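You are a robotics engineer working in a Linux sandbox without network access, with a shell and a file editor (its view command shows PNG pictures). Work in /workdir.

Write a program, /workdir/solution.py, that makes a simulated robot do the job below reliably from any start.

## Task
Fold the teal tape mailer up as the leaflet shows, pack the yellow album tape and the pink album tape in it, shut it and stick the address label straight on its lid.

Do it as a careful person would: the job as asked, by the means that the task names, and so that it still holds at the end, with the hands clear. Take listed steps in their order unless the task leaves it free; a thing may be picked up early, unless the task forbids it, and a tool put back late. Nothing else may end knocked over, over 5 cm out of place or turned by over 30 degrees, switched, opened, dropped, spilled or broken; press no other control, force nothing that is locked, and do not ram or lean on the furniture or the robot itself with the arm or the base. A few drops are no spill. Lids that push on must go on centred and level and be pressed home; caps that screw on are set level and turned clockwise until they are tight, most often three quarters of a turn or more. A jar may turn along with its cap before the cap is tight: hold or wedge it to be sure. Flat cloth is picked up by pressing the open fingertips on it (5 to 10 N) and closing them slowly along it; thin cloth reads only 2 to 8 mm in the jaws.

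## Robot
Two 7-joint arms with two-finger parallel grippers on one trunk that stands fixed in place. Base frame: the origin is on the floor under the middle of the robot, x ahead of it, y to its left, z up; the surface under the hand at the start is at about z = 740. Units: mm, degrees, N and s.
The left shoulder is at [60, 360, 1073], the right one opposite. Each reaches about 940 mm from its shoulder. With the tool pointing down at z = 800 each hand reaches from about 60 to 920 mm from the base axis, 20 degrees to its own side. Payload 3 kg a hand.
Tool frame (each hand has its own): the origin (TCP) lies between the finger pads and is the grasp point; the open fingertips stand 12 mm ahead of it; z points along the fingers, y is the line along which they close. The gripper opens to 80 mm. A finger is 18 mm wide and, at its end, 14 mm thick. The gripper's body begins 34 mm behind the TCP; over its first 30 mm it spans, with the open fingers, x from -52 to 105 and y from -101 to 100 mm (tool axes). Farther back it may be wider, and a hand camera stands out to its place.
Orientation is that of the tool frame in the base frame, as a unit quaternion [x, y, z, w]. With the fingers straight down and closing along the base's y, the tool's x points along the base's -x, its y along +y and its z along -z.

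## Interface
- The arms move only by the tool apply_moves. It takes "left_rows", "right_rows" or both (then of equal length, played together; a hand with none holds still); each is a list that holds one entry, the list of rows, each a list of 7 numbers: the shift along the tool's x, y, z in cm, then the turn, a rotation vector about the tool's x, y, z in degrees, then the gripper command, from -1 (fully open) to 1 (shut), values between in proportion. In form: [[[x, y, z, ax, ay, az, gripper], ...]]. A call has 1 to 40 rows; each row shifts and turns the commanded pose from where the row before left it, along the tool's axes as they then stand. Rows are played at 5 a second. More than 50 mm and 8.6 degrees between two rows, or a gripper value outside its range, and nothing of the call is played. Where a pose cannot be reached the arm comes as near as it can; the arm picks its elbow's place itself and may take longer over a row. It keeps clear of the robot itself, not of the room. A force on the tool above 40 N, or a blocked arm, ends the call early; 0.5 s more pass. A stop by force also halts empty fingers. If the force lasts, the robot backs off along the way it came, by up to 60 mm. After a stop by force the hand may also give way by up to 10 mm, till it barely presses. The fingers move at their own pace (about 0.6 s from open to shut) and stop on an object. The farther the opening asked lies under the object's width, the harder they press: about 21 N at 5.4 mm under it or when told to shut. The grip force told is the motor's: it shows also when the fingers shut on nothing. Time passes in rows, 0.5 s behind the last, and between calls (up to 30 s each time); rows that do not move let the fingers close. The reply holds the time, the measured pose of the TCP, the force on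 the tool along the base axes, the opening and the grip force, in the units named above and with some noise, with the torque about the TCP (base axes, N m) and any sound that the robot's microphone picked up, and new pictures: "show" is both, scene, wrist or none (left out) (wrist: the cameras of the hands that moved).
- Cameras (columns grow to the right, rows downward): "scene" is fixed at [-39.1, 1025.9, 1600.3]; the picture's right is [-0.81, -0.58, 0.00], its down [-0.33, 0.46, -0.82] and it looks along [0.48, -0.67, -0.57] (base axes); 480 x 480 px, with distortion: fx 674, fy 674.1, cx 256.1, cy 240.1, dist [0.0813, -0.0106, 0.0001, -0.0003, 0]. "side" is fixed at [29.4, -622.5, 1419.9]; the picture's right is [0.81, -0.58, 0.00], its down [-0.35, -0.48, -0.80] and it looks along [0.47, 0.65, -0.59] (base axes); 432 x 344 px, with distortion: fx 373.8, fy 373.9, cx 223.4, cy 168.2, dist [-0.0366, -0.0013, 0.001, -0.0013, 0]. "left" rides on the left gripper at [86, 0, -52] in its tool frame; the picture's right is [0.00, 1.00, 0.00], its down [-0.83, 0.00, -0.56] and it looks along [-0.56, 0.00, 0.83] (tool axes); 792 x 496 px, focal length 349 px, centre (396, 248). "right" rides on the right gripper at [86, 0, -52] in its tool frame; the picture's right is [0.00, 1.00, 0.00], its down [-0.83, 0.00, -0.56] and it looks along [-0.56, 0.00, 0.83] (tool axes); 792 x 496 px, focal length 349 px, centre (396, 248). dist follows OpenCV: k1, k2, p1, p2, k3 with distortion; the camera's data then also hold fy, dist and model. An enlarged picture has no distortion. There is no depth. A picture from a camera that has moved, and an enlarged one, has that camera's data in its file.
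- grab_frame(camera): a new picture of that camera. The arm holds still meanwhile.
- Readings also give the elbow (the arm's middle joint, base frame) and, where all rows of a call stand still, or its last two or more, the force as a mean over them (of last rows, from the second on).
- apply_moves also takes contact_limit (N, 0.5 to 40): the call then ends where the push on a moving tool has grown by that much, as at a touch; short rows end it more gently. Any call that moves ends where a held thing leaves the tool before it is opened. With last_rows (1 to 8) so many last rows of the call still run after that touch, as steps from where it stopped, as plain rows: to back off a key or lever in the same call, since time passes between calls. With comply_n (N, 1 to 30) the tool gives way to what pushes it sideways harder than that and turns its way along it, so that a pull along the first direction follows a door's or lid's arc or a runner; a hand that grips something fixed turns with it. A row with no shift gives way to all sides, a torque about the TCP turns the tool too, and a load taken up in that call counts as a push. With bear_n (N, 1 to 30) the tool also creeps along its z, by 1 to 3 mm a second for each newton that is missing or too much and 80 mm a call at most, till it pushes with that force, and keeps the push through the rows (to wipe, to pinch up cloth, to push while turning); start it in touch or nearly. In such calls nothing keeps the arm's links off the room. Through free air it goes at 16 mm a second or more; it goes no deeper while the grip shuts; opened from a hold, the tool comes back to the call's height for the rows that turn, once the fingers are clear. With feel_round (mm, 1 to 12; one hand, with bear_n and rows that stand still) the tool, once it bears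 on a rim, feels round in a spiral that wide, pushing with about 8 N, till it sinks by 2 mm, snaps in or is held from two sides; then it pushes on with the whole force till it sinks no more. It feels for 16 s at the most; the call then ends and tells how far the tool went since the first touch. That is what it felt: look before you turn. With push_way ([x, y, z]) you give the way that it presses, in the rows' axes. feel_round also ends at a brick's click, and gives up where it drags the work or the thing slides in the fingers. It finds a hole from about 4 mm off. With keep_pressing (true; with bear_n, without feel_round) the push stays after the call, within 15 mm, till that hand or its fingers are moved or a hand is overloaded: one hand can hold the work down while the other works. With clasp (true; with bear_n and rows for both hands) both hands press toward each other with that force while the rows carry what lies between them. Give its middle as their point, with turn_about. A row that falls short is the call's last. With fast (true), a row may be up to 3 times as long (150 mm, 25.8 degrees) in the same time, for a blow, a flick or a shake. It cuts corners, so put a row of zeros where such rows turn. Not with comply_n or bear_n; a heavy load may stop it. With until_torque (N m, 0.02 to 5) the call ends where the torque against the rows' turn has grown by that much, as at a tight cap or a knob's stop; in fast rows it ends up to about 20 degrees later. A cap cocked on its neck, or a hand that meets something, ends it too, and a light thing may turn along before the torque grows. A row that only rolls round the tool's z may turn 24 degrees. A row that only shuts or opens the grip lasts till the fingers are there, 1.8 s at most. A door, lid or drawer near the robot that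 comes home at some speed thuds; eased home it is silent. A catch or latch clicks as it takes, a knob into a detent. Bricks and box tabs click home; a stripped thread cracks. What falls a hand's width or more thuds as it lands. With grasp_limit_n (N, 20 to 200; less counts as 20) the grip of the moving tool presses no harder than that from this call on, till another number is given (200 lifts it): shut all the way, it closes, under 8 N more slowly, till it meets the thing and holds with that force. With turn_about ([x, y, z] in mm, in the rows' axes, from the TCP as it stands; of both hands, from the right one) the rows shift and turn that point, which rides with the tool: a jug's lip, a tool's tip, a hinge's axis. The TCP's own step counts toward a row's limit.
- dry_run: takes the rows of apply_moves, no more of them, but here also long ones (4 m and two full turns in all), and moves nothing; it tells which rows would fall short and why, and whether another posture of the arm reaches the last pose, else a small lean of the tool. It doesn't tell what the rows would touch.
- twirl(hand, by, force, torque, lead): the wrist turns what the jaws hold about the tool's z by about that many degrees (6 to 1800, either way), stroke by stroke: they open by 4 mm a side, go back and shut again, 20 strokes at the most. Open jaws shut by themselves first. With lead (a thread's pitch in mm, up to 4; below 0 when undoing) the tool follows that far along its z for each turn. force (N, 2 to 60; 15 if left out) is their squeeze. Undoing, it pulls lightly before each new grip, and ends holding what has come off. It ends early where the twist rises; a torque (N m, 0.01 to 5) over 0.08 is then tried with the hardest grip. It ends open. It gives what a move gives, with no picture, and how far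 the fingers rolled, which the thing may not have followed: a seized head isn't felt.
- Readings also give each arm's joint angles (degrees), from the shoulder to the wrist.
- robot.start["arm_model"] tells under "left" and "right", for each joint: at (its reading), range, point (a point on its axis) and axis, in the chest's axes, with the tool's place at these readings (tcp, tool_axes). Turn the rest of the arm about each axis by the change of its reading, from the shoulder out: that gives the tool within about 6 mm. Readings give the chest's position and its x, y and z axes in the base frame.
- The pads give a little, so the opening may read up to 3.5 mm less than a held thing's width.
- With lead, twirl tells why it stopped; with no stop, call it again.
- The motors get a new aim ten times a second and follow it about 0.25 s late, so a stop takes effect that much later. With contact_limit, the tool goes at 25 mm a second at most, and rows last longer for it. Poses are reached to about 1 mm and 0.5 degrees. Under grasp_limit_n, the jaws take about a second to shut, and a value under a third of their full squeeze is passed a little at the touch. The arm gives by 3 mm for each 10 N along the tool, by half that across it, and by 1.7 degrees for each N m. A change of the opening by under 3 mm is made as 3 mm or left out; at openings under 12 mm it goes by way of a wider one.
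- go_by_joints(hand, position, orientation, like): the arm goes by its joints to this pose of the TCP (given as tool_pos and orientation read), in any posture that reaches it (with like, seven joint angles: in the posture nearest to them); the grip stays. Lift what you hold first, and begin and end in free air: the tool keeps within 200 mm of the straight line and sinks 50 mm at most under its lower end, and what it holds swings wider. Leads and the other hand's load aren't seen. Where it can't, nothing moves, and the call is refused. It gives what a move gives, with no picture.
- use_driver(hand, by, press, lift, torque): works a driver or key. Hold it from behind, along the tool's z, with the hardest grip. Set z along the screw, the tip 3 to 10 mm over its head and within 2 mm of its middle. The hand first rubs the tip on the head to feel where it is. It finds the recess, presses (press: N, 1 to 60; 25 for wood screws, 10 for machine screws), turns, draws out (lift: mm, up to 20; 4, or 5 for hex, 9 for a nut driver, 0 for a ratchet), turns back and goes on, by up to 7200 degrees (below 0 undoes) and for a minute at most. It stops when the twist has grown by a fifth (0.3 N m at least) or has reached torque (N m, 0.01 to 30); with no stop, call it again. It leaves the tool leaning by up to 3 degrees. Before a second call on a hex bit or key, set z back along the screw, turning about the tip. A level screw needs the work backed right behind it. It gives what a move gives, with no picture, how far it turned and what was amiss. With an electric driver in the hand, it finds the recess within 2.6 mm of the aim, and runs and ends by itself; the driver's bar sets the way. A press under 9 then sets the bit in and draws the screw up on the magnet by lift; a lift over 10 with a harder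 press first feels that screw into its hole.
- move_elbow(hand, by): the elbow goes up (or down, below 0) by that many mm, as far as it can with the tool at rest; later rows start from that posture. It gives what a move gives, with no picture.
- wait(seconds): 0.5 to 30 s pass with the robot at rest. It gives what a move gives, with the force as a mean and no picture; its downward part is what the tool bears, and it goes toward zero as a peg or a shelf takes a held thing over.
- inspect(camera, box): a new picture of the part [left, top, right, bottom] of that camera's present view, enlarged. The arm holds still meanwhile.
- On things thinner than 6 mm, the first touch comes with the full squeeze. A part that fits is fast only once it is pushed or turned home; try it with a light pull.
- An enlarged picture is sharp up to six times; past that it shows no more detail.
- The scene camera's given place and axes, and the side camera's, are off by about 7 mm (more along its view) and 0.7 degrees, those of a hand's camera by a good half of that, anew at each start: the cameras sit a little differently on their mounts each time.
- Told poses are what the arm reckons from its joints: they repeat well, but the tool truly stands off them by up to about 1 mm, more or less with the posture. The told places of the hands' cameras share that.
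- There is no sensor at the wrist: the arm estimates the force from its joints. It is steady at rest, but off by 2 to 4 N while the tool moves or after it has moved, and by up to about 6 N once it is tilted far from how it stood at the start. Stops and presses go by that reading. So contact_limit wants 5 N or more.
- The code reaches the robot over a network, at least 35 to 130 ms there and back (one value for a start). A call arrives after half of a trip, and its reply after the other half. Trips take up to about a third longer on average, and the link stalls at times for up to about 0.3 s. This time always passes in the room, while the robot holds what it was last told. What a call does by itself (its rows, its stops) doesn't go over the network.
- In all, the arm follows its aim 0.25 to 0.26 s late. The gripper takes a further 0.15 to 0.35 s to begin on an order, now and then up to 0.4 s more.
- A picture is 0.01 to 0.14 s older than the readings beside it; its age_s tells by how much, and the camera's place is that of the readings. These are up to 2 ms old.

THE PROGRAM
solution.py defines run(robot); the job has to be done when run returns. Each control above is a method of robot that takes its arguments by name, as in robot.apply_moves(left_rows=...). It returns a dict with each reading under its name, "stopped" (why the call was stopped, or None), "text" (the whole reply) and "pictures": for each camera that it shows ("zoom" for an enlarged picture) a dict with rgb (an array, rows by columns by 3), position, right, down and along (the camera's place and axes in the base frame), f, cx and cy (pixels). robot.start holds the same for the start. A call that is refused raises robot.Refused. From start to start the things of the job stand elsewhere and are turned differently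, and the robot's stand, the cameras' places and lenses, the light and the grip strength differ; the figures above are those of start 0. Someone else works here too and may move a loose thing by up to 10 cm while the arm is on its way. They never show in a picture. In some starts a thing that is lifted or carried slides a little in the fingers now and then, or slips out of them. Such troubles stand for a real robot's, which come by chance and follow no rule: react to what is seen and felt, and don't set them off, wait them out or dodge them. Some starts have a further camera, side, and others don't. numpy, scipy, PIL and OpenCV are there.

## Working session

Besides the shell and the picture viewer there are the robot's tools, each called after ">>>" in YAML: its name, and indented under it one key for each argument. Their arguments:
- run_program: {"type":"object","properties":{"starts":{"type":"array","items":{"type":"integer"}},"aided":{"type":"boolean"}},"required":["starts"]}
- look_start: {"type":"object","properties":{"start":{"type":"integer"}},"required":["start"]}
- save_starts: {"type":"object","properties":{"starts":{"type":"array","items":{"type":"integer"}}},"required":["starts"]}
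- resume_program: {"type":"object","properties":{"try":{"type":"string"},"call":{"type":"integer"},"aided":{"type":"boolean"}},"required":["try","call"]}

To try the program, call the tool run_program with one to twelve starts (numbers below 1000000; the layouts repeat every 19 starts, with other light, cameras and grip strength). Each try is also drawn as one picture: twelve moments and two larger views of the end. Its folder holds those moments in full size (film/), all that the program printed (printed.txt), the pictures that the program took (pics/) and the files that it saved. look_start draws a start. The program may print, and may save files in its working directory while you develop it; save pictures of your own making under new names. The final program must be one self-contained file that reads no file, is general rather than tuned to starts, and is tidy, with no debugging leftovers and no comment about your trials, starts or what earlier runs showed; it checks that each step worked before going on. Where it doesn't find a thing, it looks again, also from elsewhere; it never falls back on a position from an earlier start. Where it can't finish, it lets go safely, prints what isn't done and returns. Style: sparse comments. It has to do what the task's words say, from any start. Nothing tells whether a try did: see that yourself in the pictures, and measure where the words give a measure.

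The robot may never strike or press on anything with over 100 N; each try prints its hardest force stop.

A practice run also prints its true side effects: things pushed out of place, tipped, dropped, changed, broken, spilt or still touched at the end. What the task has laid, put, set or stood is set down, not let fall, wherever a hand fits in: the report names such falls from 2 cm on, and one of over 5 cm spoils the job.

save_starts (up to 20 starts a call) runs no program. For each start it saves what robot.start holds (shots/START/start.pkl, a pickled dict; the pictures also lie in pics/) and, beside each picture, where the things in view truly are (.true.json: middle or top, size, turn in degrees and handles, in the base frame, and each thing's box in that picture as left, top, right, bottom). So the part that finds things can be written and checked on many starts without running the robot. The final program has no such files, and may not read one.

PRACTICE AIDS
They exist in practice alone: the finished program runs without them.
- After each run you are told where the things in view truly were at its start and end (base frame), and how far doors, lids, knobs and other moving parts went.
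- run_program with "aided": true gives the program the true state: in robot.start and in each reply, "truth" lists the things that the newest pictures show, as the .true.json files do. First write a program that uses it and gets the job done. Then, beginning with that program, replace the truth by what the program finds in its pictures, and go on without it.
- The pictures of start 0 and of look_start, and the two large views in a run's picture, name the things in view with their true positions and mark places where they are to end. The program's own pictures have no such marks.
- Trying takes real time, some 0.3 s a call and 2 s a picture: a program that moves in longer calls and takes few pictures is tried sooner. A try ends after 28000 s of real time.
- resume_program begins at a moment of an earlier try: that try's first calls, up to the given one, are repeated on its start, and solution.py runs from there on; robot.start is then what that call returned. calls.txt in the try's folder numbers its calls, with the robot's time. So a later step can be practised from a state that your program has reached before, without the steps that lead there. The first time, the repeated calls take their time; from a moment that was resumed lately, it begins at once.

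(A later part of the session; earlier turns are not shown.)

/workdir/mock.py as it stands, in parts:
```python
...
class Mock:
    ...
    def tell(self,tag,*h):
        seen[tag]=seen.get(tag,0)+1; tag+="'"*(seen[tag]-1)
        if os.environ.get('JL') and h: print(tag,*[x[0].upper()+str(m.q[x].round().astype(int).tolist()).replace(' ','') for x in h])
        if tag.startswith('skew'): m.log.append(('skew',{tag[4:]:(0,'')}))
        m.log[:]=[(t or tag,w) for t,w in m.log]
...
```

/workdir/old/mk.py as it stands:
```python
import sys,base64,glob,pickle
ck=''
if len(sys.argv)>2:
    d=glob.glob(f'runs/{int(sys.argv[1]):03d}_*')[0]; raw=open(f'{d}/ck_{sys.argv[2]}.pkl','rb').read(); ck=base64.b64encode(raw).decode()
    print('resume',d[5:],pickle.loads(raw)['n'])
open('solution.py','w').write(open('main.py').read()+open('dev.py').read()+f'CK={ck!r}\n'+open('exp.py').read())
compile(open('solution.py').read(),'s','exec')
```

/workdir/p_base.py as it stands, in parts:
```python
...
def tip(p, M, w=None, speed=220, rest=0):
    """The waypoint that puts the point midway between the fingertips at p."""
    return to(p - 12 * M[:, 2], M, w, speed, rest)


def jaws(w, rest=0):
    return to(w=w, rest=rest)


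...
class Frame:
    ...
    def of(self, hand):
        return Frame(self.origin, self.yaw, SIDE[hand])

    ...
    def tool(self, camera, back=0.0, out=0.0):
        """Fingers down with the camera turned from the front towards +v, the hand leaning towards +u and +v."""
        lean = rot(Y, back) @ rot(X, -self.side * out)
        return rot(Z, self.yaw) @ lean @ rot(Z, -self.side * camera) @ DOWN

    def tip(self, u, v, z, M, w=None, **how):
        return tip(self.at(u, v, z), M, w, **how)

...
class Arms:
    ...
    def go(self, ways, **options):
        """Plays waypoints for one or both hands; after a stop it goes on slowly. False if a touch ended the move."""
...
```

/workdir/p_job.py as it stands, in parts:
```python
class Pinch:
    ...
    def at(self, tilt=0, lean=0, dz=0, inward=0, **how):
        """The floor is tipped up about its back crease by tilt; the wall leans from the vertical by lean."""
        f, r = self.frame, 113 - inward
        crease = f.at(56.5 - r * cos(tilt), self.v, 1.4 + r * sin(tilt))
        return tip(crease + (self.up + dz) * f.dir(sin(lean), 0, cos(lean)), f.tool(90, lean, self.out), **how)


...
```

```bash
cd /workdir; cat p_base.py p_eyes.py
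```

```text
import re
from contextlib import suppress

import cv2
import numpy as np
from scipy.optimize import least_squares
from scipy.spatial import ConvexHull
from scipy.spatial.transform import Rotation

X, Y, Z = np.eye(3)
DOWN = np.diag([-1.0, 1.0, -1.0])
SIDE = {'left': 1, 'right': -1}
OTHER = {'left': 'right', 'right': 'left'}
TABLE = 740.0
ELBOW_OUT = [-35, 69, 72, 132, -85, 63, 93]
AT_FEEDER = {'left': [-105, 50, 66, 154, -115, 20, -40], 'right': [60, 60, 15, 70, -60, 38, 20]}
OVER_LID = [5, 28, 45, 142, -130, 42, 70]


def vec(*v):
    return np.array(v, float)


def rot(axis, deg):
    return Rotation.from_rotvec(np.asarray(axis, float) * np.radians(deg)).as_matrix()


def sin(deg):
    return np.sin(np.radians(deg))


def cos(deg):
    return np.cos(np.radians(deg))


class Failed(Exception):
    pass


def to(p=None, M=None, w=None, speed=220, rest=0):
    """A waypoint: place and axes of the tool, opening, mm/s, and rows of rest after it."""
    return p, M, w, speed, rest


def tip(p, M, w=None, speed=220, rest=0):
    """The waypoint that puts the point midway between the fingertips at p."""
    return to(p - 12 * M[:, 2], M, w, speed, rest)


def jaws(w, rest=0):
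    return to(w=w, rest=rest)


def across(M, way):
    """The closing direction of the jaws, signed to agree with way."""
    return M[:, 1] * np.sign(M[:, 1] @ way)


def poke(p, push, M, **how):
    """The waypoint at which the side of the shut fingers touches p, pushing along push."""
    return tip(p - push * (9 * abs(M[:, 0] @ push) + 14 * abs(M[:, 1] @ push)), M, 0, **how)


class Frame:
    """A level frame: u points away from the robot, v to the left (to the right if side is -1)."""

    def __init__(self, origin, yaw, side=1):
        self.origin, self.yaw, self.side = np.array(origin, float), yaw, side
        self.axes = rot(Z, yaw) * [1, side, 1]

    def of(self, hand):
        return Frame(self.origin, self.yaw, SIDE[hand])

    def at(self, u, v, z):
        return self.origin + self.axes @ vec(u, v, z)

    def dir(self, u, v, z):
        return self.axes @ vec(u, v, z)

    def local(self, p):
        return (np.asarray(p, float) - self.origin) @ self.axes

    def apart(self, other):
        return np.linalg.norm(self.origin - other.origin) + abs(self.yaw - other.yaw)

    def tool(self, camera, back=0.0, out=0.0):
        """Fingers down with the camera turned from the front towards +v, the hand leaning towards +u and +v."""
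        lean = rot(Y, back) @ rot(X, -self.side * out)
        return rot(Z, self.yaw) @ lean @ rot(Z, -self.side * camera) @ DOWN

    def tip(self, u, v, z, M, w=None, **how):
        return tip(self.at(u, v, z), M, w, **how)

    def press(self, u, v, z, M, w, depth):
        """Waypoints that set the fingertips gently on a surface at height z and press depth mm into it."""
        p, give = self.at(u, v, z), Z + M[2, 2] * M[:, 2]
        return [tip(p + 9 * Z, M, w, rest=1), tip(p - min(2, depth) * Z, M, speed=14), tip(p - depth * give / give[2], M, speed=25)]


BASE = Frame((0, 0, TABLE), 0)


def line(start, way):
    """The poses (place, axes, opening), one for each row, that lead from start through the waypoints."""
    (p, M, gap), poses = start, []
    for q, N, w, speed, rest in way:
        q, N, gap = p if q is None else q, M if N is None else N, gap if w is None else w
        turn = Rotation.from_matrix(M.T @ N).as_rotvec(degrees=True)
        n = max(1, int(np.ceil(max(np.linalg.norm(q - p) * 5 / speed, np.linalg.norm(turn) / 8.4) - 1e-4)))
        poses += [(p + (q - p) * k / n, M @ rot(turn, k / n), gap) for k in range(1, n + 1)]
        poses += poses[-1:] * rest
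        p, M = q, N
    return poses


def from_shoulder(hand, p, M):
    """The wrist as seen from its shoulder."""
    return p - 210 * M[:, 2] - vec(60, 360 * SIDE[hand], 1073)


def rows(start, path):
    return [[[*map(float, M.T @ (q - p) / 10), *map(float, Rotation.from_matrix(M.T @ N).as_rotvec(degrees=True)), 1 - gap / 40]
             for (p, M, _), (q, N, gap) in zip([start] + path, path)]]


def padded(paths):
    n = max(map(len, paths.values()))
    return {h: path + path[-1:] * (n - len(path)) for h, path in paths.items()}


class Arms:
    """Plays waypoints. goal is where each hand should be, aim where the robot was last told to hold it."""

    def __init__(self, robot):
        self.robot, self.last, self.heard = robot, robot.start, ''
        self.aim = {h: (*self.pose(h), float(np.clip(self.width(h), 0, 80))) for h in SIDE}
        self.goal = dict(self.aim)

    def pose(self, hand):
        return (np.array(self.last[hand + '_tool_pos'], float),
                Rotation.from_quat(self.last[hand + '_orientation']).as_matrix())

    def fingertips(self, hand):
        p, M = self.pose(hand)
        return p + 12 * M[:, 2]

    def width(self, hand):
        return self.last[hand + '_width']

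    def force(self, hand):
        return np.array(self.last.get(hand + '_mean force', self.last[hand + '_force']), float)

    def send(self, paths, **options):
        """One call. Returns the row in which it was stopped, or None."""
        self.last = self.robot.apply_moves(**{h + '_rows': rows(self.aim[h], path) for h, path in paths.items()}, **options)
        self.aim.update({h: path[-1] for h, path in paths.items()})
        lines = self.last['text'].split('\n')
        self.heard += ''.join(t for t in lines if t.startswith('heard'))
        stop = self.last['stopped']
        for h in SIDE:
            if stop or any(t.startswith(h + ' hand out of reach') for t in lines):
                self.aim[h] = (*self.pose(h), self.aim[h][2])
        self.note(lines, stop)  #D
        if stop:
            return int((re.findall(r'row (\d+)', stop) or [min(map(len, paths.values()))])[0])

    def go(self, ways, **options):
        """Plays waypoints for one or both hands; after a stop it goes on slowly. False if a touch ended the move."""
        ways = {**{h: [to()] for h in SIDE if self.aim[h] is not self.goal[h]}, **ways}
        paths = padded({h: line(self.goal[h], way) for h, way in ways.items()})
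        goals, stops, slow = {h: path[-1] for h, path in paths.items()}, 0, 0
        while any(paths.values()):
            paths = padded({h: line(self.aim[h], [to(*pose, speed=20 if i < slow else 245) for i, pose in enumerate(path)])
                            for h, path in paths.items()})
            row = self.send({h: path[:40] for h, path in paths.items()}, **options)
            paths = {h: path[40 if row is None else max(row - 2, 0):] for h, path in paths.items()}
            stops, slow = stops + (row is not None), 0 if row is None else 3
            if row and ('contact_limit' in options or stops > 1):
                break
            if row:
                paths = {h: paths.get(h) or [goals.get(h, self.goal[h])] for h in SIDE}
                paths = padded(paths)
        self.goal.update({h: self.aim[h] for h in paths})
        touched = stops > 0 and 'contact_limit' in options
        if not touched and any(np.linalg.norm(self.aim[h][0] - goal[0]) > 20 for h, goal in goals.items()):
            raise Failed(self.last['stopped'] or 'a hand did not get to its place')
        return not touched

    def travel(self, hand, *way):
        """The same way through free air, bowed forward where the wrist would come too near the shoulder."""
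        bowed = []
        for p, M, gap in line(self.goal[hand], way)[:-1]:
            x, y, z = from_shoulder(hand, p, M)
            bowed.append(to(p + X * max(0, np.sqrt(max(285 ** 2 - y * y - z * z, 0)) - abs(x)), M, gap, 245))
        return bowed + [way[-1]]

    def wait(self, seconds):
        self.last = self.robot.wait(seconds=seconds)

    def shortfall(self, hand, way):
        """What the robot has against these waypoints; nothing if it reaches them all."""
        text = self.robot.dry_run(**{hand + '_rows': rows(self.aim[hand], [(p, M, 80) for p, M, *_ in way])})['text']
        return text if 'fall short' in text else ''

    def swing(self, hand, waypoint, like):
        """Goes to a waypoint by the joints, into the posture nearest to like."""
        p, M = waypoint[:2]
        try:
            self.last = self.robot.go_by_joints(hand=hand, position=p.tolist(), like=like,
                                                orientation=Rotation.from_matrix(M).as_quat().tolist())
        except self.robot.Refused:
            return False
        arrived = np.linalg.norm(self.pose(hand)[0] - p) < 5
        self.aim[hand] = self.goal[hand] = (*((p, M) if arrived else self.pose(hand)), self.aim[hand][2])
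        return arrived



# ---- seeing

def teal(r, g, b):
    return np.clip((g - r) / (g + r + 20) / 0.4, -0.1, 1.5)


def wood(r, g, b):
    return np.clip((r - g) / (r + g + 20) / 0.15, -0.2, 1.3)


def not_wood(r, g, b):
    return -wood(r, g, b)


def rosy(r, g, b):
    return (r + b - 2 * g) / (r + g + b + 30)


def pale(r, g, b):
    return np.sqrt((r + g + b) / 300)


def colour(r, g, b):
    return 4 * np.log(np.dstack([r, g, b]) + 25)


def block(us, vs, zs):
    return np.array([(u, v, z) for u in us for v in vs for z in zs], float)


class Shape:
    """Convex parts, or else anticlockwise chains of edges, inside which a feature of the picture is higher than outside."""

    def __init__(self, feature, *parts, convex=True):
        self.feature, self.parts, self.convex = feature, [np.array(part, float) for part in parts], convex

    def outline(self, eye, spacing):
        """Points on the outline as it is seen from eye, with their outward normals."""
        points, normals = [], []
        for part in self.parts:
            if self.convex:
                order = ConvexHull((part - eye)[:, :2] / (eye - part)[:, 2:]).vertices
                part = part[[*order, order[0]]]
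            for a, b in zip(part, part[1:]):
                n = max(1, round(np.linalg.norm(b - a) / spacing))
                normal = np.cross(b - a, eye - a)
                points += [a + (b - a) * (k + 0.5) / n for k in range(n)]
                normals += [normal / np.linalg.norm(normal)] * n
        return np.array(points), np.array(normals)


HALF = [(282.7, 0), (282.7, 52), (276, 66), (262, 72.6), (227, 72.6), (221, 78.5), (202.5, 129), (167, 129), (144, 114), (127, 96), (119, 80),
        (115.5, 87), (114, 112), (99.5, 137.5), (58, 137.5), (57.7, 150), (53.8, 151), (50.7, 215.5), (-50.7, 215.5), (-53.8, 151), (-57.7, 150),
        (-58, 137.5), (-99.5, 137.5), (-114, 112), (-115.5, 87), (-117.6, 85), (-117.6, 11), (-110, 7.3), (-107, 0)]
BLANK = Shape(teal, [(u, v, 2.8) for u, v in HALF], [(u, -v, 2.8) for u, v in HALF[::-1]], convex=False)
WINGS = Shape(teal, [(u - 56.5, v, 1.4) for u, v in HALF[3:11]], [(u - 56.5, -v, 1.4) for u, v in HALF[10:2:-1]], convex=False)
BOX = Shape(teal, block((-58, 58), (-89.4, 89.4), (0, 63)), block((-54.3, 58), (-89.4, 89.4), [62.5]))
MAT = Shape(not_wood, [(240, 0, 0), (0, 0, 0), (0, -1100, 0)], convex=False)
HOLDER = Shape(wood, block((-60, 60), (-62.5, 62.5), (0, 8)))
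TAPE_TOP = block((-54.5, 54.5), (-8.5, 8.5), [78])
ON_FEEDER = Shape(pale, block((-45, 45), (-30, 30), [75]))
ON_LID = Shape(pale, block((-45, 45), (-30, 30), [0]))
HANGING = Shape(pale, [(-30, -30, 0), (0, -30, -2), (30, -30, -6), (30, 30, -6), (0, 30, -2), (-30, 30, 0)], convex=False)


class View:
    """A picture from a hand's camera. mount is the shift and turn by which that camera sits off its told place."""

    def __init__(self, picture, mount, opening):
        self.rgb, self.mount, self.shift, self.features = picture['rgb'].astype(np.float32), mount, np.zeros(3), {}
        self.position = np.array(picture['position'], float)
        self.axes = np.array([picture[k] for k in ('right', 'down', 'along')], float).T
        self.f, self.centre = picture['f'], vec(picture['cx'], picture['cy']) - 0.5
        row, column = np.indices(self.rgb.shape[:2])
        aside, low = abs(column - picture['cx']), row - 332
        self.fingers = (low > 0) & (aside > 1.65 * opening - 25) & (aside < 1.8 * opening + 73 + low * (0.7 + 0.006 * opening))

    def eye(self):
        return self.position + self.shift + self.axes @ self.mount[:3]

    def pixels(self, points):
        local = (points - self.eye()) @ (self.axes @ rot(self.mount[3:], 1))
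        return self.centre + self.f * local[..., :2] / np.maximum(local[..., 2:], 1e-3)

    def sample(self, feature, points, blur=0.7):
        """The feature at a table of points; nan where they are not in sight."""
        if (feature, blur) not in self.features:
            image = cv2.GaussianBlur(feature(*cv2.split(self.rgb)), (0, 0), blur)
            image[self.fingers] = np.nan
            self.features[feature, blur] = image
        where = np.clip(self.pixels(points), -9, 9999).astype(np.float32)
        return cv2.remap(self.features[feature, blur], where, None, cv2.INTER_LINEAR, borderValue=(np.nan,) * 3)

    def mean(self, feature, frame, us, vs, zs):
        values = self.sample(feature, frame.origin + block(us, vs, zs)[None] @ frame.axes.T)
        return np.nansum(values) / max(np.isfinite(values).sum(), 1)

    def step(self, shape, points, across, blur=0.7):
        """How much the feature falls across these points; for colour, how much it changes."""
        change = self.sample(shape.feature, points - across, blur) - self.sample(shape.feature, points + across, blur)
        return change if change.ndim == 2 else np.linalg.norm(change, axis=2)

    def match(self, shape, origin, axes, reach):
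        """The outline points that have an edge within reach, its pixels and normals, and how many points are in sight."""
        points, normals = shape.outline((self.eye() - origin) @ axes, 5)
        placed, normals = origin + points @ axes.T, normals @ axes.T
        pixel = normals * np.linalg.norm(placed - self.eye(), axis=1)[:, None] / self.f
        offsets = np.arange(-reach, reach + 0.1, 0.25)
        steps = self.step(shape, placed[:, None] + offsets[:, None] * pixel[:, None], 1.5 * pixel[:, None])
        seen = np.isfinite(steps).all(1)
        best = np.nan_to_num(steps * (1 - 0.3 * (offsets / reach) ** 2)).argmax(1)
        good = seen & (steps[range(len(best)), best] > 0.15) & (abs(offsets[best]) < reach)
        found = placed + offsets[best, None] * pixel
        outward = self.pixels(found + pixel) - self.pixels(found)
        return points[good], self.pixels(found)[good], outward[good] / np.linalg.norm(outward[good], axis=1)[:, None], seen.sum()


def scan(views, shape, near, reach, pitch, turns):
    """The frame near this one in which the shape's outline shows best, and how well it shows."""
    steps = [np.arange(-r, r + 0.1, pitch) for r in np.broadcast_to(reach, 2)]
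    origins, best = near.origin + block(*steps, [0]), (-np.inf, near)
    for turn in turns:
        axes, total, count = rot(Z, near.yaw + turn), 0, 0
        for view in views:
            points, normals = shape.outline((view.eye() - near.origin) @ axes, max(1.5 * pitch, 6))
            fall = view.step(shape, origins[:, None] + points @ axes.T, pitch * normals @ axes.T, max(pitch / 3, 0.7))
            total, count = total + np.nansum(np.minimum(fall, 1), axis=1), count + np.isfinite(fall).sum(1) + 0.25 * len(points)
        score = total / count
        if score.max() > best[0]:
            best = score.max(), Frame(origins[score.argmax()], near.yaw + turn)
    return best[1], best[0]


def fit(views, shape, origin, axes, reaches, give=(30, 30, 0.2, 0.03, 0.03, 10), slack=()):
    """The shift and turn in its own axes that lay the shape on the edges seen, and the share of its outline that fits.
    give is how far each of them may be expected to go; slack lists further (array, give) to be found along with them."""
    x = np.concatenate([np.zeros(6)] + [array for array, _ in slack])
    sigma = np.concatenate([give] + [spread for _, spread in slack])

    def misses(x):
        at = 6
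        for array, _ in slack:
            array[:], at = x[at:at + len(array)], at + len(array)
        p, M = origin + axes @ x[:3], axes @ rot(x[3:6], 1)
        return np.concatenate([np.sum((view.pixels(p + points @ M.T) - pixels) * normals, axis=1)
                               for view, (points, pixels, normals, _) in zip(views, matches)])

    for reach in reaches:
        matches = [view.match(shape, origin + axes @ x[:3], axes @ rot(x[3:6], 1), reach) for view in views]
        x = least_squares(lambda x: np.r_[reach / 2 * np.arctan(misses(x) * 3 / reach), x / sigma], x, x_scale=sigma, max_nfev=15).x
        missed = abs(misses(x))
    return x[:6], np.sum(missed < 2) / max(sum(m[3] for m in matches), 20)


def settle(views, shape, frame, reaches=(5, 3), **how):
    x, share = fit(views, shape, frame.origin, frame.axes, reaches, **how)
    return Frame(frame.at(x[0], x[1], 0), frame.yaw + x[5]), share


def locate(views, shape, near, reach, turn, pitch=8):
    """Where the shape lies, within reach mm and turn degrees of near, and the share of its outline that fits there."""
    frame, _ = scan(views, shape, near, reach, pitch, np.arange(-turn, turn + 1, 6))
    frame, _ = scan(views, shape, frame, 1.5 * pitch, pitch / 4, np.arange(-4.5, 5, 1.5))
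    return settle(views, shape, frame)
```

```bash
cd /workdir; cat dev.py mk.py e_full.py sites.py keep.sh
```

```text
# ---- dev shim
import pickle, base64
LOG=[];SNAPS=[]
class Counted:
    def __init__(s, r, n=0):
        s.r=r; s.n=n; s.start=r.start; s.Refused=r.Refused; s.truth=r.start.get('truth',[]); s.known={t['name']:t for t in s.truth}
    def __getattr__(s, k):
        f=getattr(s.r,k)
        def g(**kw):
            o=f(**kw); s.n+=1
            if isinstance(o,dict) and 'left_joint angles' in o: LOG.append((k,kw,{q:v for q,v in o.items() if q not in('pictures','truth')}))
            if isinstance(o,dict) and o.get('truth'): s.truth=o['truth']; s.known.update({t['name']:t for t in s.truth})
            return o
        return g
ABBR={'front wall':'fw','back wall':'bw','lid':'lid','tuck flap':'tuck'}
def _tr(self):
    o=[]; head=[]
    for t in self.robot.truth:
        n=t['name'].replace('teal tape mailer','').strip()
        if 'now' in t:
            v=t['now']; k=ABBR.get(n) or ''.join(w[0] for w in n.split())
            if abs(v)>=1.5 and (abs(v-90)>=1.5 or k in('lid','tuck','llw','rlw') or k not in self.done90): o.append(f"{k}={v:.0f}")
            if abs(v-90)<1.5: self.done90.add(k)
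            else: self.done90.discard(k)
        elif n=='' and self.box is not None:
            c=self.box.local(t['centre']); head=[f"box({c[0]:.0f},{c[1]:.0f},{c[2]:.0f}) y{t['yaw']+90-self.box.yaw:.0f} t{t['tilt']}"]
        elif ('album' in n or n=='address label') and self.box is not None and 'centre' in t:
            c=self.box.local(t['centre'])
            if np.hypot(c[0],c[1])<150: o.append(f"~{n[0].upper()}({c[0]:.0f},{c[1]:.0f},{c[2]:.0f})y{t['yaw']-self.box.yaw:.0f}t{t['tilt']}")
    A={t['name'][17:]:t['now'] for t in self.robot.truth if 'now' in t}
    for h in SIDE:
        if all(h+k in A for k in(' outer wall',' wall top',' inner wall')):
            a=np.cumsum([A[h+k] for k in(' outer wall',' wall top',' inner wall')])
            if a[2]>240 and getattr(self,'locking',None)==h: head.append(f"tab({88+vec(61.5,6.5,62)@cos(a):.1f},{1.4+vec(61.5,6.5,62)@sin(a):.1f})o{a[0]:.1f}")
    return ' '.join(head+sorted(o))
def _tell(self,tag,*hands):
    if not hasattr(self,'done90'): self.done90=set()
    self.locking=hands[0] if hands and tag[:2] in('ho','sq','pr','lk') else None
    a=self.arms; r=a.last; f=self.box or Frame((0,0,740),0); o=[]
    for h in hands:
        p,M=a.pose(h); q=f.local(p+M@vec(0,0,12)); F=f.axes.T@a.force(h)
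        o.append(f"{h[0].upper()}({q[0]:.0f},{q[1]:.0f},{q[2]:.1f}) F({F[0]:.0f},{F[1]:.0f},{F[2]:.0f}) w{a.width(h)}")
    snd=[l for l in r['text'].split('\n') if any(k in l for k in('sound','click','thud'))]
    with open('trace.txt','a') as fh: print(f"{tag} #{self.robot.n} t{r['clock']:.0f}",*o,_tr(self),*snd,file=fh)
    if tag in('fail','end'): print(tag,f"t{r['clock']:.0f}",*o,_tr(self))
def _true(self,name): return self.robot.known.get(name)
def _tframe(self,name,add=90):
    t=_true(self,name); return Frame((*t['centre'][:2],740),t['yaw']+add)
def _mark(self,name):
    import cloudless
def _enc(v):
    if type(v).__module__ in('builtins','numpy'):
        return {k:_enc(x) for k,x in v.items()} if type(v) is dict else [_enc(x) for x in v] if type(v) is list else v
    return {'__cls':type(v).__name__,'d':{k:_enc(x) for k,x in v.__dict__.items() if k not in('robot','arms')}}
def _dec(v,j):
    if type(v) is dict and '__cls' in v:
        o=object.__new__(globals()[v['__cls']]); o.__dict__.update({k:_dec(x,j) for k,x in v['d'].items()})
        if v['__cls']=='Eyes': o.robot=j.robot
        return o
    return {k:_dec(x,j) for k,x in v.items()} if type(v) is dict else [_dec(x,j) for x in v] if type(v) is list else v
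def _mark(self,name):
    st={k:_enc(v) for k,v in self.__dict__.items() if k not in('robot','arms','go','wait')}
    pickle.dump(dict(n=self.robot.n,aim=self.arms.aim,goal=self.arms.goal,st=st,known=self.robot.known),open(f'ck_{name}.pkl','wb'))
    with open('trace.txt','a') as fh: print(f'[ck {name} #{self.robot.n}]',file=fh)
_look0=Job.look
def _look(self,*cams):
    if 'MOCK' in globals(): return [None]*len(cams)
    out=[]
    for c in cams:
        out+=_look0(self,c)
        SNAPS.append(dict(n=self.robot.n,cam=c,known=dict(self.robot.known),truth=self.robot.truth,box=self.box and (self.box.origin,self.box.yaw),pose=self.arms.pose(c),w=self.arms.width(c),mount=self.mounts[c].copy(),skew=self.skew,line=__import__('sys')._getframe(1).f_code.co_name))
    return out
def _seen(self,what,f,share):
    o=f'  > {what} {share:.2f}'
    if f is not None:
        o+=f' ({f.origin[0]:.0f},{f.origin[1]:.0f},{f.yaw:.0f})'; K=self.robot.known; T=None
        if K and 'mailer' in what: T=self.tframe('teal tape mailer')
        if K and 'label' in what and 'address label' in K: T=self.tframe('address label')
        if K and 'tapes' in what and len(self.slots)==2 and 'pink album tape' in K and 'yellow album tape' in K:
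            y,p=(self.tframe(c+' album tape',0) for c in('yellow','pink')); T=Frame((y.origin+p.origin)/2,y.yaw)
        if T: d=T.local(f.origin); o+=f' err({d[0]:.1f},{d[1]:.1f},{(f.yaw-T.yaw+90)%180-90:.1f})'
    if 'MOCK' not in globals():
        with open('trace.txt','a') as fh: print(o,file=fh)
Job.look=_look; Job.seen=_seen; Job.snap=_look
def _note(self,lines,stop):
    o=[re.sub(r'out of reach, approached as far as the arm can: ','short ',t)[:170] for t in lines if 'out of reach' in t]+([stop[:90]] if stop else [])
    if o and 'MOCK' not in globals():
        with open('trace.txt','a') as fh: print('  !',self.robot.n,*o,file=fh)
Arms.note=_note
Job.tell=_tell; Job.true=_true; Job.tframe=_tframe; Job.mark=_mark
def begin(robot):
    ck=pickle.loads(base64.b64decode(CK)) if CK else None
    robot.start.setdefault('pictures',{})
    j=Job(Counted(robot,ck['n'] if ck else 0))
    if ck:
        j.arms.aim={h:(*a,ck['gap'][h]) for h,a in ck['aim'].items()} if 'gap' in ck else ck['aim']
        j.arms.goal=dict(j.arms.aim)
        j.robot.known={**ck['known'],**j.robot.known}
        for k,v in ck['st'].items(): setattr(j,k,_dec(v,j))
    return j
def run(robot):
    j=begin(robot)
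    try: experiment(j)
    except Failed as e:
        print('FAILED',e); j.tell('fail','left','right')
        with suppress(Failed): j.let_go()
    if 'MOCK' not in globals(): pickle.dump(LOG,open('log.pkl','wb')); pickle.dump(SNAPS,open('snaps.pkl','wb'))
def mock_lid(j):
    f=j.box
    MOCK.extra['lid']=np.array([f.at(u,v,z) for u in(55,58) for v,z in((-77,62),(77,62),(-129,105),(129,105),(-129,148),(129,148),(-73,228),(73,228))])
def mock_took(j):
    del MOCK.O['yellow a' if 'yellow a' in MOCK.O else 'pink alb']
def mock_eyes(j):
    G=globals(); MOCK.free=True
    def rack():
        y,p=(j.tframe(c+' album tape',0) for c in('yellow','pink')); return Frame((y.origin+p.origin)/2,y.yaw)
    def find(self,what,search,least):
        if os.environ.get('AGAIN'):
            for place in ((445, 185, 325, 25, 20), (415, 285, 325, -20, 20)): self.look_from(*place)
            self.tell('again')
        if what=='the mat': e,l=SITES[MOCK.layout]; return Frame((e+4,l+617,740),0)
        if what=='the flat mailer': self.look_from(470,140,290,110,0); self.tell('P2'); return j.tframe('teal tape mailer')
        if what=='the mailer': return self.box
        if what=='the label': return j.tframe('address label')
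        return rack() if 'tapes' in what else self.label_place()
    class V:
        def mean(s,f,fr,us,vs,zs): return vs[0]/100 if f is rosy else 0
    Job.find=find; Job.spot_rack=lambda s,v:(rack(),1); Job.look=lambda s,*h:[V() for _ in h]; Job.calibrate=lambda s,v,f:(f,1)
    G['settle']=G['locate']=lambda v,s,f,*a,**k:(f,1); G['fit']=lambda *a,**k:(np.zeros(6),1)
import os
import sys,base64,glob,pickle,os
def source(exp='exp.py',ck=''):
    return ''.join(open(f).read() for f in('p_base.py','p_eyes.py','p_job.py','dev.py') if os.path.exists(f))+f'CK={ck!r}\n'+open(exp).read()
if __name__=='__main__':
    ck=''
    if len(sys.argv)>2:
        a=sys.argv[1].split(':'); d=glob.glob(f'runs/{int(a[0]):03d}_*'+('' if len(a)<2 else 'start'+a[1]))[0]; raw=open(f'{d}/ck_{sys.argv[2]}.pkl','rb').read(); ck=base64.b64encode(raw).decode()
        print('resume',d[5:],pickle.loads(raw)['n'])
    s=source(ck=ck); compile(s,'s','exec'); open('solution.py','w').write(s)
def experiment(j):
    if 'MOCK' in globals(): mock_eyes(j)
    j.erect(); j.pack(); j.close(); j.label(); j.tell('end')
SITES={0: (356, 8), 1: (356, 58), 2: (306, -44), 3: (256, 5), 4: (306, -46), 5: (256, 49), 6: (356, 6), 7: (406, -104), 8: (306, 1), 9: (256, -49), 10: (406, -39), 11: (306, 54), 12: (406, 108), 13: (356, 1), 14: (256, -92), 15: (206, -100), 16: (256, 53), 17: (306, 55), 18: (356, 10)}
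BOXES={0: (568.0, 45.0), 1: (542.0, 109.0), 2: (467.0, -25.0), 3: (420.0, -22.0), 4: (496.0, -76.0), 5: (368.0, 63.0), 6: (533.0, 39.0), 7: (540.0, -81.0), 8: (416.0, -14.0), 9: (352.0, -17.0), 10: (535.0, -75.0), 11: (433.0, 53.0), 12: (551.0, 123.0), 13: (436.0, 10.0), 14: (408.0, -47.0), 15: (386.0, -57.0), 16: (447.0, 59.0), 17: (496.0, 36.0), 18: (437.0, -33.0)}
def layout_of(j):
    c=j.true('teal tape mailer')['centre']
    return min(BOXES,key=lambda s:np.hypot(BOXES[s][0]-c[0],BOXES[s][1]-c[1]))
#!/bin/bash
for d in runs/$1_*; do n=$(basename $d); mkdir -p data/$n; cp -r $d/pics/* data/$n/ 2>/dev/null; cp $d/known.pkl $d/snaps.pkl data/$n/ 2>/dev/null; done
```

>>> resume_program:
  try: "083_start75"
  call: 62
  aided: true

```text
start 75: the program ran to its end; ended at 200 s after 20 calls; force stops 0; side effects: tape mailer front is still touched; tape mailer right side is still touched; tape mailer right inner is still touched; picture: runs/084_start75/film.png
truly, at the start (base frame, mm): teal tape mailer middle [437.0, -33.0, 741.0], turned -88.0 degrees; yellow album tape middle [592.0, -350.0, 783.0], turned 69.0 degrees; teal tape mailer inside top [441.0, -33.0, 743.0], turned -88.0 degrees; pink album tape middle [527.0, -325.0, 783.0], turned 69.0 degrees; address label middle [462.0, 344.0, 815.0], turned -112.0 degrees; tape holder middle [560.0, -337.0, 751.0], turned 69.0 degrees; teal tape mailer right inner wall middle [445.0, -219.0, 741.0], turned to 0.0 degrees (shut 90.0, open 0.0); teal tape mailer right wall top middle [443.0, -186.0, 741.0], turned to 0.0 degrees (shut 90.0, open 0.0); teal tape mailer right back ear middle [527.0, -139.0, 741.0], turned to 0.0 degrees (shut 90.0, open 0.0); teal tape mailer right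 outer wall middle [442.0, -152.0, 741.0], turned to -0.0 degrees (shut 90.0, open 0.0); teal tape mailer right lid wing middle [614.0, -125.0, 741.0], turned to 0.0 degrees (shut 90.0, open 0.0); teal tape mailer left back ear middle [518.0, 80.0, 741.0], turned to 0.0 degrees (shut 90.0, open 0.0); teal tape mailer left wall top middle [430.0, 120.0, 741.0], turned to 0.0 degrees (shut 90.0, open 0.0); teal tape mailer left outer wall middle [432.0, 86.0, 741.0], turned to -0.0 degrees (shut 90.0, open 0.0); teal tape mailer left inner wall middle [429.0, 153.0, 741.0], turned to 0.0 degrees (shut 90.0, open 0.0); teal tape mailer left lid wing middle [606.0, 74.0, 741.0], turned to 0.0 degrees (shut 90.0, open 0.0)
truly, at the end (base frame, mm): teal tape mailer middle [465.0, 0.0, 742.0], turned -90.0 degrees; yellow album tape middle [592.0, -350.0, 783.0], turned 69.0 degrees; teal tape mailer inside top [469.0, 0.0, 743.0], turned -90.0 degrees; pink album tape middle [527.0, -325.0, 783.0], turned 69.0 degrees; address label middle [462.0, 344.0, 815.0], turned -112.0 degrees; teal tape mailer right inner wall middle [466.0, -75.0, 778.0], turned to 109.6 degrees (shut 90.0, open 0.0); teal tape mailer right outer wall middle [466.0, -88.0, 773.0], turned to 90.4 degrees (shut 90.0, open 0.0); teal tape mailer right wall top middle [466.0, -85.0, 805.0], turned to 55.0 degrees (shut 90.0, open 0.0); teal tape mailer right front ear middle [434.0, -85.0, 772.0], turned to 89.9 degrees (shut 90.0, open 0.0); teal tape mailer left front ear middle [408.0, 109.0, 772.0], turned to -0.0 degrees (shut 90.0, open 0.0); teal tape mailer right back ear middle [502.0, -85.0, 774.0], turned to 90.0 degrees (shut 90.0, open 0.0); teal tape mailer front wall middle [408.0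, -1.0, 773.0], turned to 89.2 degrees (shut 90.0, open 0.0); teal tape mailer left outer wall middle [464.0, 119.0, 742.0], turned to 0.6 degrees (shut 90.0, open 0.0); teal tape mailer left back ear middle [502.0, 91.0, 774.0], turned to 75.2 degrees (shut 90.0, open 0.0); teal tape mailer back wall middle [526.0, 0.0, 772.0], turned to 81.4 degrees (shut 90.0, open 0.0); teal tape mailer left wall top middle [464.0, 153.0, 743.0], turned to 0.0 degrees (shut 90.0, open 0.0)
truly, parts that move: teal tape mailer right inner wall turns from 90 (shut) to 0 (open) degrees: 0 at the start, 0 to 120.6 on the way, 109.6 at the end; teal tape mailer right wall top turns from 90 (shut) to 0 (open) degrees: 0 at the start, 0 to 68.9 on the way, 55 at the end; teal tape mailer right back ear turns from 90 (shut) to 0 (open) degrees: 0 at the start, -0.2 to 131.2 on the way, 90 at the end; teal tape mailer right outer wall turns from 90 (shut) to 0 (open) degrees: -0 at the start, -0.9 to 101 on the way, 90.4 at the end; teal tape mailer right lid wing turns from 90 (shut) to 0 (open) degrees: 0 at the start, 0 to 5.7 on the way, 5.7 at the end; teal tape mailer left back ear turns from 90 (shut) to 0 (open) degrees: 0 at the start, 0 to 133.8 on the way, 75.2 at the end; teal tape mailer left wall top turns from 90 (shut) to 0 (open) degrees: 0 at the start, 0 to 0.1 on the way, 0 at the end; teal tape mailer left outer wall turns from 90 (shut) to 0 (open) degrees: -0 at the start, -0 to 2.2 on the way, 0.6 at the end
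```

```bash
cd /workdir; cat runs/084*/trace.txt; echo; grep -E "^(r90|hooked|sq|press|  !)" runs/083_start75/trace.txt | cut -c1-230 | head -20; echo;  grep -E "^(r90|hooked|sq|press|  !)" runs/083_start65/trace.txt | cut -c1-230 | head -20
```

```text
lk0 #62 t160 R(0,-77,26.1) F(-1,0,3) w36.0 box(4,1,4) y1 t2 tab(54.6,9.7)o89.9 lbe=82 riw=85 rwt=69
lka #63 t161 R(1,-82,24.5) F(1,-11,5) w9.8 box(5,4,3) y1 t2 tab(81.9,3.7)o90.4 lbe=82 riw=116 rwt=64
lkb #64 t164 R(-0,-83,24.7) F(2,1,2) w9.8 box(4,1,3) y1 t2 tab(81.9,4.2)o90.4 lbe=81 riw=120 rwt=59
lkc #65 t165 R(-2,-84,23.6) F(-3,-0,0) w8.9 box(2,1,2) y1 t0 tab(81.9,4.1)o90.4 lbe=75 riw=120 rwt=60
lkd #66 t166 R(-0,-84,24.4) F(-1,1,0) w14.2 box(0,0,2) y0 t0 tab(76.3,4.7)o90.0 bw=82 lbe=75 riw=116 rwt=58
lke #67 t168 R(-1,-91,24.6) F(-1,9,1) w15.2 box(0,-3,2) y0 t1 tab(81.9,4.1)o90.4 bw=82 lbe=75 riw=120 rwt=60
lkf #68 t170 R(-1,-91,21.1) F(-2,7,7) w14.9 box(0,-3,2) y0 t0 tab(81.9,4.0)o90.4 bw=82 lbe=75 riw=119 rwt=61
lkg #69 t172 R(-1,-91,20.5) F(-3,4,20) w14.5 box(0,-3,2) y0 t0 tab(81.9,3.4)o90.1 bw=82 lbe=75 riw=113 rwt=67
lkh #70 t174 R(-1,-89,20.3) F(-4,7,20) w9.1 box(-1,-3,2) y0 t0 tab(82.0,3.3)o90.2 bw=82 lbe=75 riw=112 rwt=68
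lki #71 t177 R(-1,-86,21.0) F(1,1,2) w14.3 box(-1,-1,2) y0 t0 tab(78.6,3.9)o90.0 bw=82 lbe=75 riw=113 rwt=64
lkj #72 t180 R(0,-80,24.2) F(1,-4,1) w22.2 box(0,0,2) y0 t0 tab(66.0,6.6)o90.4 bw=81 lbe=75 riw=108 rwt=56
lka #73 t182 R(2,-82,24.3) F(3,-12,3) w9.8 box(1,4,2) y1 t0 tab(81.9,4.2)o90.4 bw=81 lbe=75 riw=120 rwt=59
lkb #74 t184 R(0,-84,24.6) F(2,-2,4) w9.6 box(0,1,2) y0 t0 tab(81.9,4.2)o90.4 bw=81 lbe=75 riw=121 rwt=59
lkc #75 t185 R(0,-85,24.5) F(1,-3,2) w8.9 box(0,0,2) y0 t0 tab(81.9,4.1)o90.4 bw=82 lbe=75 riw=119 rwt=60
lkd #76 t187 R(-1,-84,24.7) F(-0,-1,2) w14.2 box(0,-1,2) y0 t0 tab(75.6,4.7)o90.0 bw=82 lbe=75 riw=116 rwt=58
lke #77 t189 R(-1,-91,24.6) F(-2,9,1) w15.1 box(0,-3,2) y0 t1 tab(81.8,4.1)o90.4 bw=82 lbe=75 riw=120 rwt=60
lkf #78 t190 R(-1,-91,21.1) F(-1,8,7) w14.6 box(0,-3,2) y0 t0 tab(81.9,4.0)o90.4 bw=82 lbe=75 riw=119 rwt=61
lkg #79 t192 R(-0,-91,20.6) F(-2,5,21) w14.4 box(0,-3,2) y0 t0 tab(81.9,3.5)o90.1 bw=82 lbe=75 riw=114 rwt=66
lkh #80 t194 R(-1,-89,20.6) F(-3,8,20) w9.1 box(-1,-3,2) y0 t0 tab(82.0,3.4)o90.1 bw=82 lbe=75 riw=113 rwt=67
lki #81 t198 R(-1,-86,21.1) F(1,2,3) w14.2 box(-1,-1,2) y0 t0 tab(78.9,3.7)o89.9 bw=82 lbe=75 riw=112 rwt=65
lkj #82 t200 R(-0,-80,24.6) F(0,1,0) w21.8 box(0,1,2) y0 t0 tab(67.3,6.7)o89.5 bw=81 lbe=75 riw=110 rwt=55

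square #60 t151 L(-54,69,26.9) F(-2,2,7) w2.9 box(2,-1,4) y0 t2 bw=92 fw=92 lbe=75
r90 #61 t154 R(-0,-123,109.8) F(-0,-2,0) w36.0 box(4,1,6) y1 t3 fw=92 lbe=83 low=2 rbe=89 rfe=89 riw=3 rlw=6 row=85 rwt=4
hooked #62 t160 R(0,-77,26.1) F(-1,0,3) w36.0 box(4,1,4) y1 t2 bw=90 fw=91 lbe=82 riw=85 row=90 rwt=69
sq #63 t163 R(-0,-84,24.9) F(1,3,3) w9.8 box(4,1,3) y1 t2 lbe=81 riw=120 rwt=59
sq0 #64 t164 R(-2,-84,23.7) F(-3,1,1) w9.0 box(2,1,2) y1 t0 lbe=75 riw=119 rwt=60
press #65 t170 R(-1,-91,20.5) F(-5,4,21) w14.6 box(0,-3,1) y0 t0 bw=82 lbe=75 riw=114 rwt=66
sq #67 t175 R(0,-84,24.6) F(1,0,1) w9.7 box(0,1,2) y0 t0 bw=81 lbe=75 riw=121 rwt=59
sq0 #68 t176 R(-0,-85,24.5) F(1,-1,0) w8.9 box(0,1,2) y0 t0 bw=81 lbe=75 riw=120 rwt=60
press #69 t181 R(-1,-92,20.6) F(-3,6,22) w14.6 box(0,-3,2) y0 t0 bw=82 lbe=75 riw=114 rwt=65
sq #71 t187 R(0,-84,24.7) F(1,-2,1) w9.7 box(0,1,2) y0 t0 bw=81 lbe=75 riw=121 rwt=59
sq0 #72 t188 R(0,-84,24.5) F(1,-3,1) w8.9 box(0,1,2) y0 t0 bw=81 lbe=75 riw=120 rwt=60
press #73 t193 R(-1,-91,20.6) F(-1,6,22) w14.6 box(0,-3,2) y-1 t0 bw=82 lbe=75 riw=115 rwt=65
sq #75 t198 R(0,-84,24.6) F(-1,-2,1) w9.6 box(0,1,2) y0 t0 bw=81 lbe=75 riw=121 rwt=58
sq0 #76 t199 R(-0,-84,24.4) F(0,-3,1) w8.9 box(0,1,2) y0 t0 bw=82 lbe=75 riw=120 rwt=60
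press #77 t205 R(-1,-92,20.7) F(-5,8,18) w14.8 box(0,-4,2) y-1 t0 bw=82 lbe=75 riw=115 rwt=65
sq #79 t210 R(0,-84,24.5) F(2,-3,1) w9.7 box(0,1,2) y0 t0 bw=82 lbe=75 riw=121 rwt=59
sq0 #80 t211 R(0,-84,24.3) F(2,-5,2) w8.9 box(0,1,2) y0 t0 bw=82 lbe=75 riw=120 rwt=60
press #81 t216 R(-1,-92,20.8) F(-2,8,19) w15.1 box(0,-4,2) y-1 t0 bw=82 lbe=75 riw=116 rwt=64

square #60 t153 L(-53,70,26.9) F(-0,-1,9) w2.8 box(2,0,4) y0 t2 fw=92 lbe=75
r90 #61 t157 R(0,-123,109.2) F(1,-2,-1) w35.3 box(2,0,4) y0 t2 fw=92 lbe=75 rbe=89 rfe=89 riw=3 row=87 rwt=3
hooked #62 t163 R(0,-76,25.3) F(0,2,-0) w36.4 box(3,0,4) y0 t2 fw=91 lbe=77 riw=84 row=90 rwt=69
sq #63 t166 R(0,-84,25.2) F(3,1,3) w10.1 box(3,1,4) y0 t2 lbe=78 riw=119 rwt=60
sq0 #64 t167 R(-1,-84,23.3) F(-2,0,0) w9.1 box(2,1,2) y1 t0 lbe=75 riw=119 rwt=60
press #65 t172 R(-0,-90,18.8) F(-3,5,17) w14.3 box(0,-2,2) y0 t0 lbe=75 riw=98 rwt=82 heard: click, click
r90 #78 t210 L(0,123,109.2) F(-1,2,2) w36.0 box(0,0,2) y0 t0 fw=89 liw=3 low=86 lwt=3 riw=98 rwt=81
hooked #79 t216 L(0,77,26.4) F(-2,-1,3) w36.0 box(-1,0,1) y0 t0 bw=88 liw=50 low=90 lwt=99 riw=98 rwt=81
sq #80 t219 L(0,84,25.5) F(-0,-1,4) w10.1 box(0,0,2) y0 t0 liw=111 lwt=69 riw=98 rwt=81
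sq0 #81 t221 L(1,86,25.1) F(0,2,4) w9.4 box(0,0,1) y0 t0 liw=104 lwt=76 riw=98 rwt=81
press #82 t225 L(-0,91,18.5) F(-2,-6,17) w15.4 box(-1,3,1) y1 t0 liw=96 lwt=84 riw=98 rwt=81 heard: click, click
```

```bash
cd /workdir; cat > e_lock.py <<'E'
def experiment(j):
    hand='right'; other='left'; f=j.box.of(hand)
    def astride(v, out, z=24, w=None, speed=10, rest=0):
        return f.tip(0, v, z, f.tool(0, 0, out), w, speed=speed, rest=rest)
    def G(tag,*way,**o):
        j.go({hand:list(way),**o}); j.tell('lk'+tag,hand,other)
    j.tell('lk0',hand)
    G('b',astride(79, -5, w=0, speed=25, rest=3),astride(82, -3), astride(83, 0, rest=2), astride(84, 6, rest=2))
    G('c',astride(85, 0, rest=3), left=[j.pinch.at(dz=-1, speed=10)])
    G('e',jaws(14, rest=2),astride(95, -2, rest=2))
    for z in (12,10,8.5,7,5.5):
        G(f'g{z}',astride(95, -2, z, rest=3))
        if 'click' in j.arms.heard: break
E
cp e_lock.py exp.py; cat sites.py e_lock.py > exp.py; python3 mk.py 83:75 hookedright
```

```text
resume 083_start75 62
```

>>> resume_program:
  try: "083_start75"
  call: 62
  aided: true

```text
start 75: the program ran to its end; ended at 174 s after 7 calls; force stops 0; side effects: tape mailer front is still touched; tape mailer right inner is still touched; tape mailer right roll is still touched; picture: runs/085_start75/film.png
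truly, at the start (base frame, mm): teal tape mailer middle [437.0, -33.0, 741.0], turned -88.0 degrees; yellow album tape middle [592.0, -350.0, 783.0], turned 69.0 degrees; teal tape mailer inside top [441.0, -33.0, 743.0], turned -88.0 degrees; pink album tape middle [527.0, -325.0, 783.0], turned 69.0 degrees; address label middle [462.0, 344.0, 815.0], turned -112.0 degrees; tape holder middle [560.0, -337.0, 751.0], turned 69.0 degrees; teal tape mailer right inner wall middle [445.0, -219.0, 741.0], turned to 0.0 degrees (shut 90.0, open 0.0); teal tape mailer right wall top middle [443.0, -186.0, 741.0], turned to 0.0 degrees (shut 90.0, open 0.0); teal tape mailer right back ear middle [527.0, -139.0, 741.0], turned to 0.0 degrees (shut 90.0, open 0.0); teal tape mailer right outer wall middle [442.0, -152.0, 741.0], turned to -0.0 degrees (shut 90.0, open 0.0); teal tape mailer right lid wing middle [614.0, -125.0, 741.0], turned to 0.0 degrees (shut 90.0, open 0.0); teal tape mailer left back ear middle [518.0, 80.0, 741.0], turned to 0.0 degrees (shut 90.0, open 0.0); teal tape mailer left wall top middle [430.0, 120.0, 741.0], turned to 0.0 degrees (shut 90.0, open 0.0); teal tape mailer left outer wall middle [432.0, 86.0, 741.0], turned to -0.0 degrees (shut 90.0, open 0.0); teal tape mailer left inner wall middle [429.0, 153.0, 741.0], turned to 0.0 degrees (shut 90.0, open 0.0); teal tape mailer left lid wing middle [606.0, 74.0, 741.0], turned to 0.0 degrees (shut 90.0, open 0.0)
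truly, at the end (base frame, mm): teal tape mailer middle [466.0, -3.0, 742.0], turned -90.0 degrees; yellow album tape middle [592.0, -350.0, 783.0], turned 69.0 degrees; teal tape mailer inside top [470.0, -3.0, 743.0], turned -90.0 degrees; pink album tape middle [527.0, -325.0, 783.0], turned 69.0 degrees; address label middle [462.0, 344.0, 815.0], turned -112.0 degrees; teal tape mailer right outer wall middle [465.0, -92.0, 772.0], turned to 89.8 degrees (shut 90.0, open 0.0); teal tape mailer right inner wall middle [465.0, -85.0, 773.0], turned to 94.0 degrees (shut 90.0, open 0.0); teal tape mailer right front ear middle [433.0, -88.0, 771.0], turned to 89.5 degrees (shut 90.0, open 0.0); teal tape mailer right wall top middle [465.0, -88.0, 803.0], turned to 86.4 degrees (shut 90.0, open 0.0); teal tape mailer left front ear middle [409.0, 107.0, 771.0], turned to -0.0 degrees (shut 90.0, open 0.0); teal tape mailer right back ear middle [500.0, -89.0, 773.0], turned to 89.5 degrees (shut 90.0, open 0.0); teal tape mailer front wall middle [409.0, -3.0, 772.0], turned to 89.2 degrees (shut 90.0, open 0.0); teal tape mailer left outer wall middle [466.0, 116.0, 742.0], turned to 0.7 degrees (shut 90.0, open 0.0); teal tape mailer left back ear middle [501.0, 88.0, 773.0], turned to 75.2 degrees (shut 90.0, open 0.0); teal tape mailer left wall top middle [466.0, 149.0, 742.0], turned to 0.0 degrees (shut 90.0, open 0.0); teal tape mailer back wall middle [525.0, -4.0, 772.0], turned to 83.6 degrees (shut 90.0, open 0.0)
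truly, parts that move: teal tape mailer right inner wall turns from 90 (shut) to 0 (open) degrees: 0 at the start, 0 to 120.1 on the way, 94 at the end; teal tape mailer right wall top turns from 90 (shut) to 0 (open) degrees: 0 at the start, 0 to 86.4 on the way, 86.4 at the end; teal tape mailer right back ear turns from 90 (shut) to 0 (open) degrees: 0 at the start, 0 to 90 on the way, 89.5 at the end; teal tape mailer right outer wall turns from 90 (shut) to 0 (open) degrees: -0 at the start, -0 to 90.4 on the way, 89.8 at the end; teal tape mailer right lid wing turns from 90 (shut) to 0 (open) degrees: 0 at the start, 0 to 0 on the way, 0 at the end; teal tape mailer left back ear turns from 90 (shut) to 0 (open) degrees: 0 at the start, 0 to 82.2 on the way, 75.2 at the end; teal tape mailer left wall top turns from 90 (shut) to 0 (open) degrees: 0 at the start, 0 to 0.1 on the way, 0 at the end; teal tape mailer left outer wall turns from 90 (shut) to 0 (open) degrees: -0 at the start, -0 to 0.9 on the way, 0.7 at the end
```

```bash
cd /workdir; cat runs/085*/trace.txt
```

```text
lk0 #62 t160 R(0,-77,26.1) F(-1,0,3) w36.0 box(4,1,4) y1 t2 tab(54.6,9.7)o89.9 lbe=82 riw=85 rwt=69
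lkb #63 t163 R(-0,-84,25.0) F(1,3,3) w9.8 L(-53,69,26.7) F(-2,-1,5) w3.0 box(4,1,3) y1 t2 tab(81.8,4.2)o90.4 lbe=81 riw=120 rwt=59
lkc #64 t164 R(-2,-84,23.7) F(-3,1,1) w9.0 L(-55,70,23.1) F(4,-1,-2) w2.9 box(2,1,2) y1 t0 tab(81.9,4.1)o90.4 lbe=75 riw=119 rwt=60
lke #65 t168 R(-2,-91,25.0) F(-2,11,1) w15.2 L(-56,66,23.7) F(3,-9,-1) w2.8 box(0,-3,3) y0 t1 tab(81.8,4.1)o90.4 bw=82 lbe=75 riw=120 rwt=60
lkg12 #66 t170 R(-0,-90,20.7) F(-3,5,21) w14.6 L(-56,67,22.8) F(3,-9,-3) w2.8 box(0,-2,2) y0 t0 tab(82.0,3.6)o90.1 bw=82 lbe=75 riw=114 rwt=66
lkg10 #67 t172 R(-0,-90,20.2) F(-4,4,25) w14.4 L(-56,67,22.8) F(3,-9,-3) w2.8 box(0,-2,2) y0 t0 tab(81.9,3.1)o90.0 bw=82 lbe=75 riw=110 rwt=70
lkg8.5 #68 t173 R(-0,-90,19.1) F(-5,4,27) w14.2 L(-56,67,22.8) F(3,-9,-3) w2.8 box(1,-2,2) y0 t0 tab(81.9,2.1)o90.0 bw=83 lbe=75 riw=101 rwt=79
lkg7 #69 t174 R(-0,-90,18.2) F(-5,3,30) w14.2 L(-56,67,22.8) F(3,-9,-3) w2.8 box(1,-2,2) y0 t0 tab(81.9,1.3)o89.8 bw=84 lbe=75 riw=94 rwt=86 heard: click, click
```

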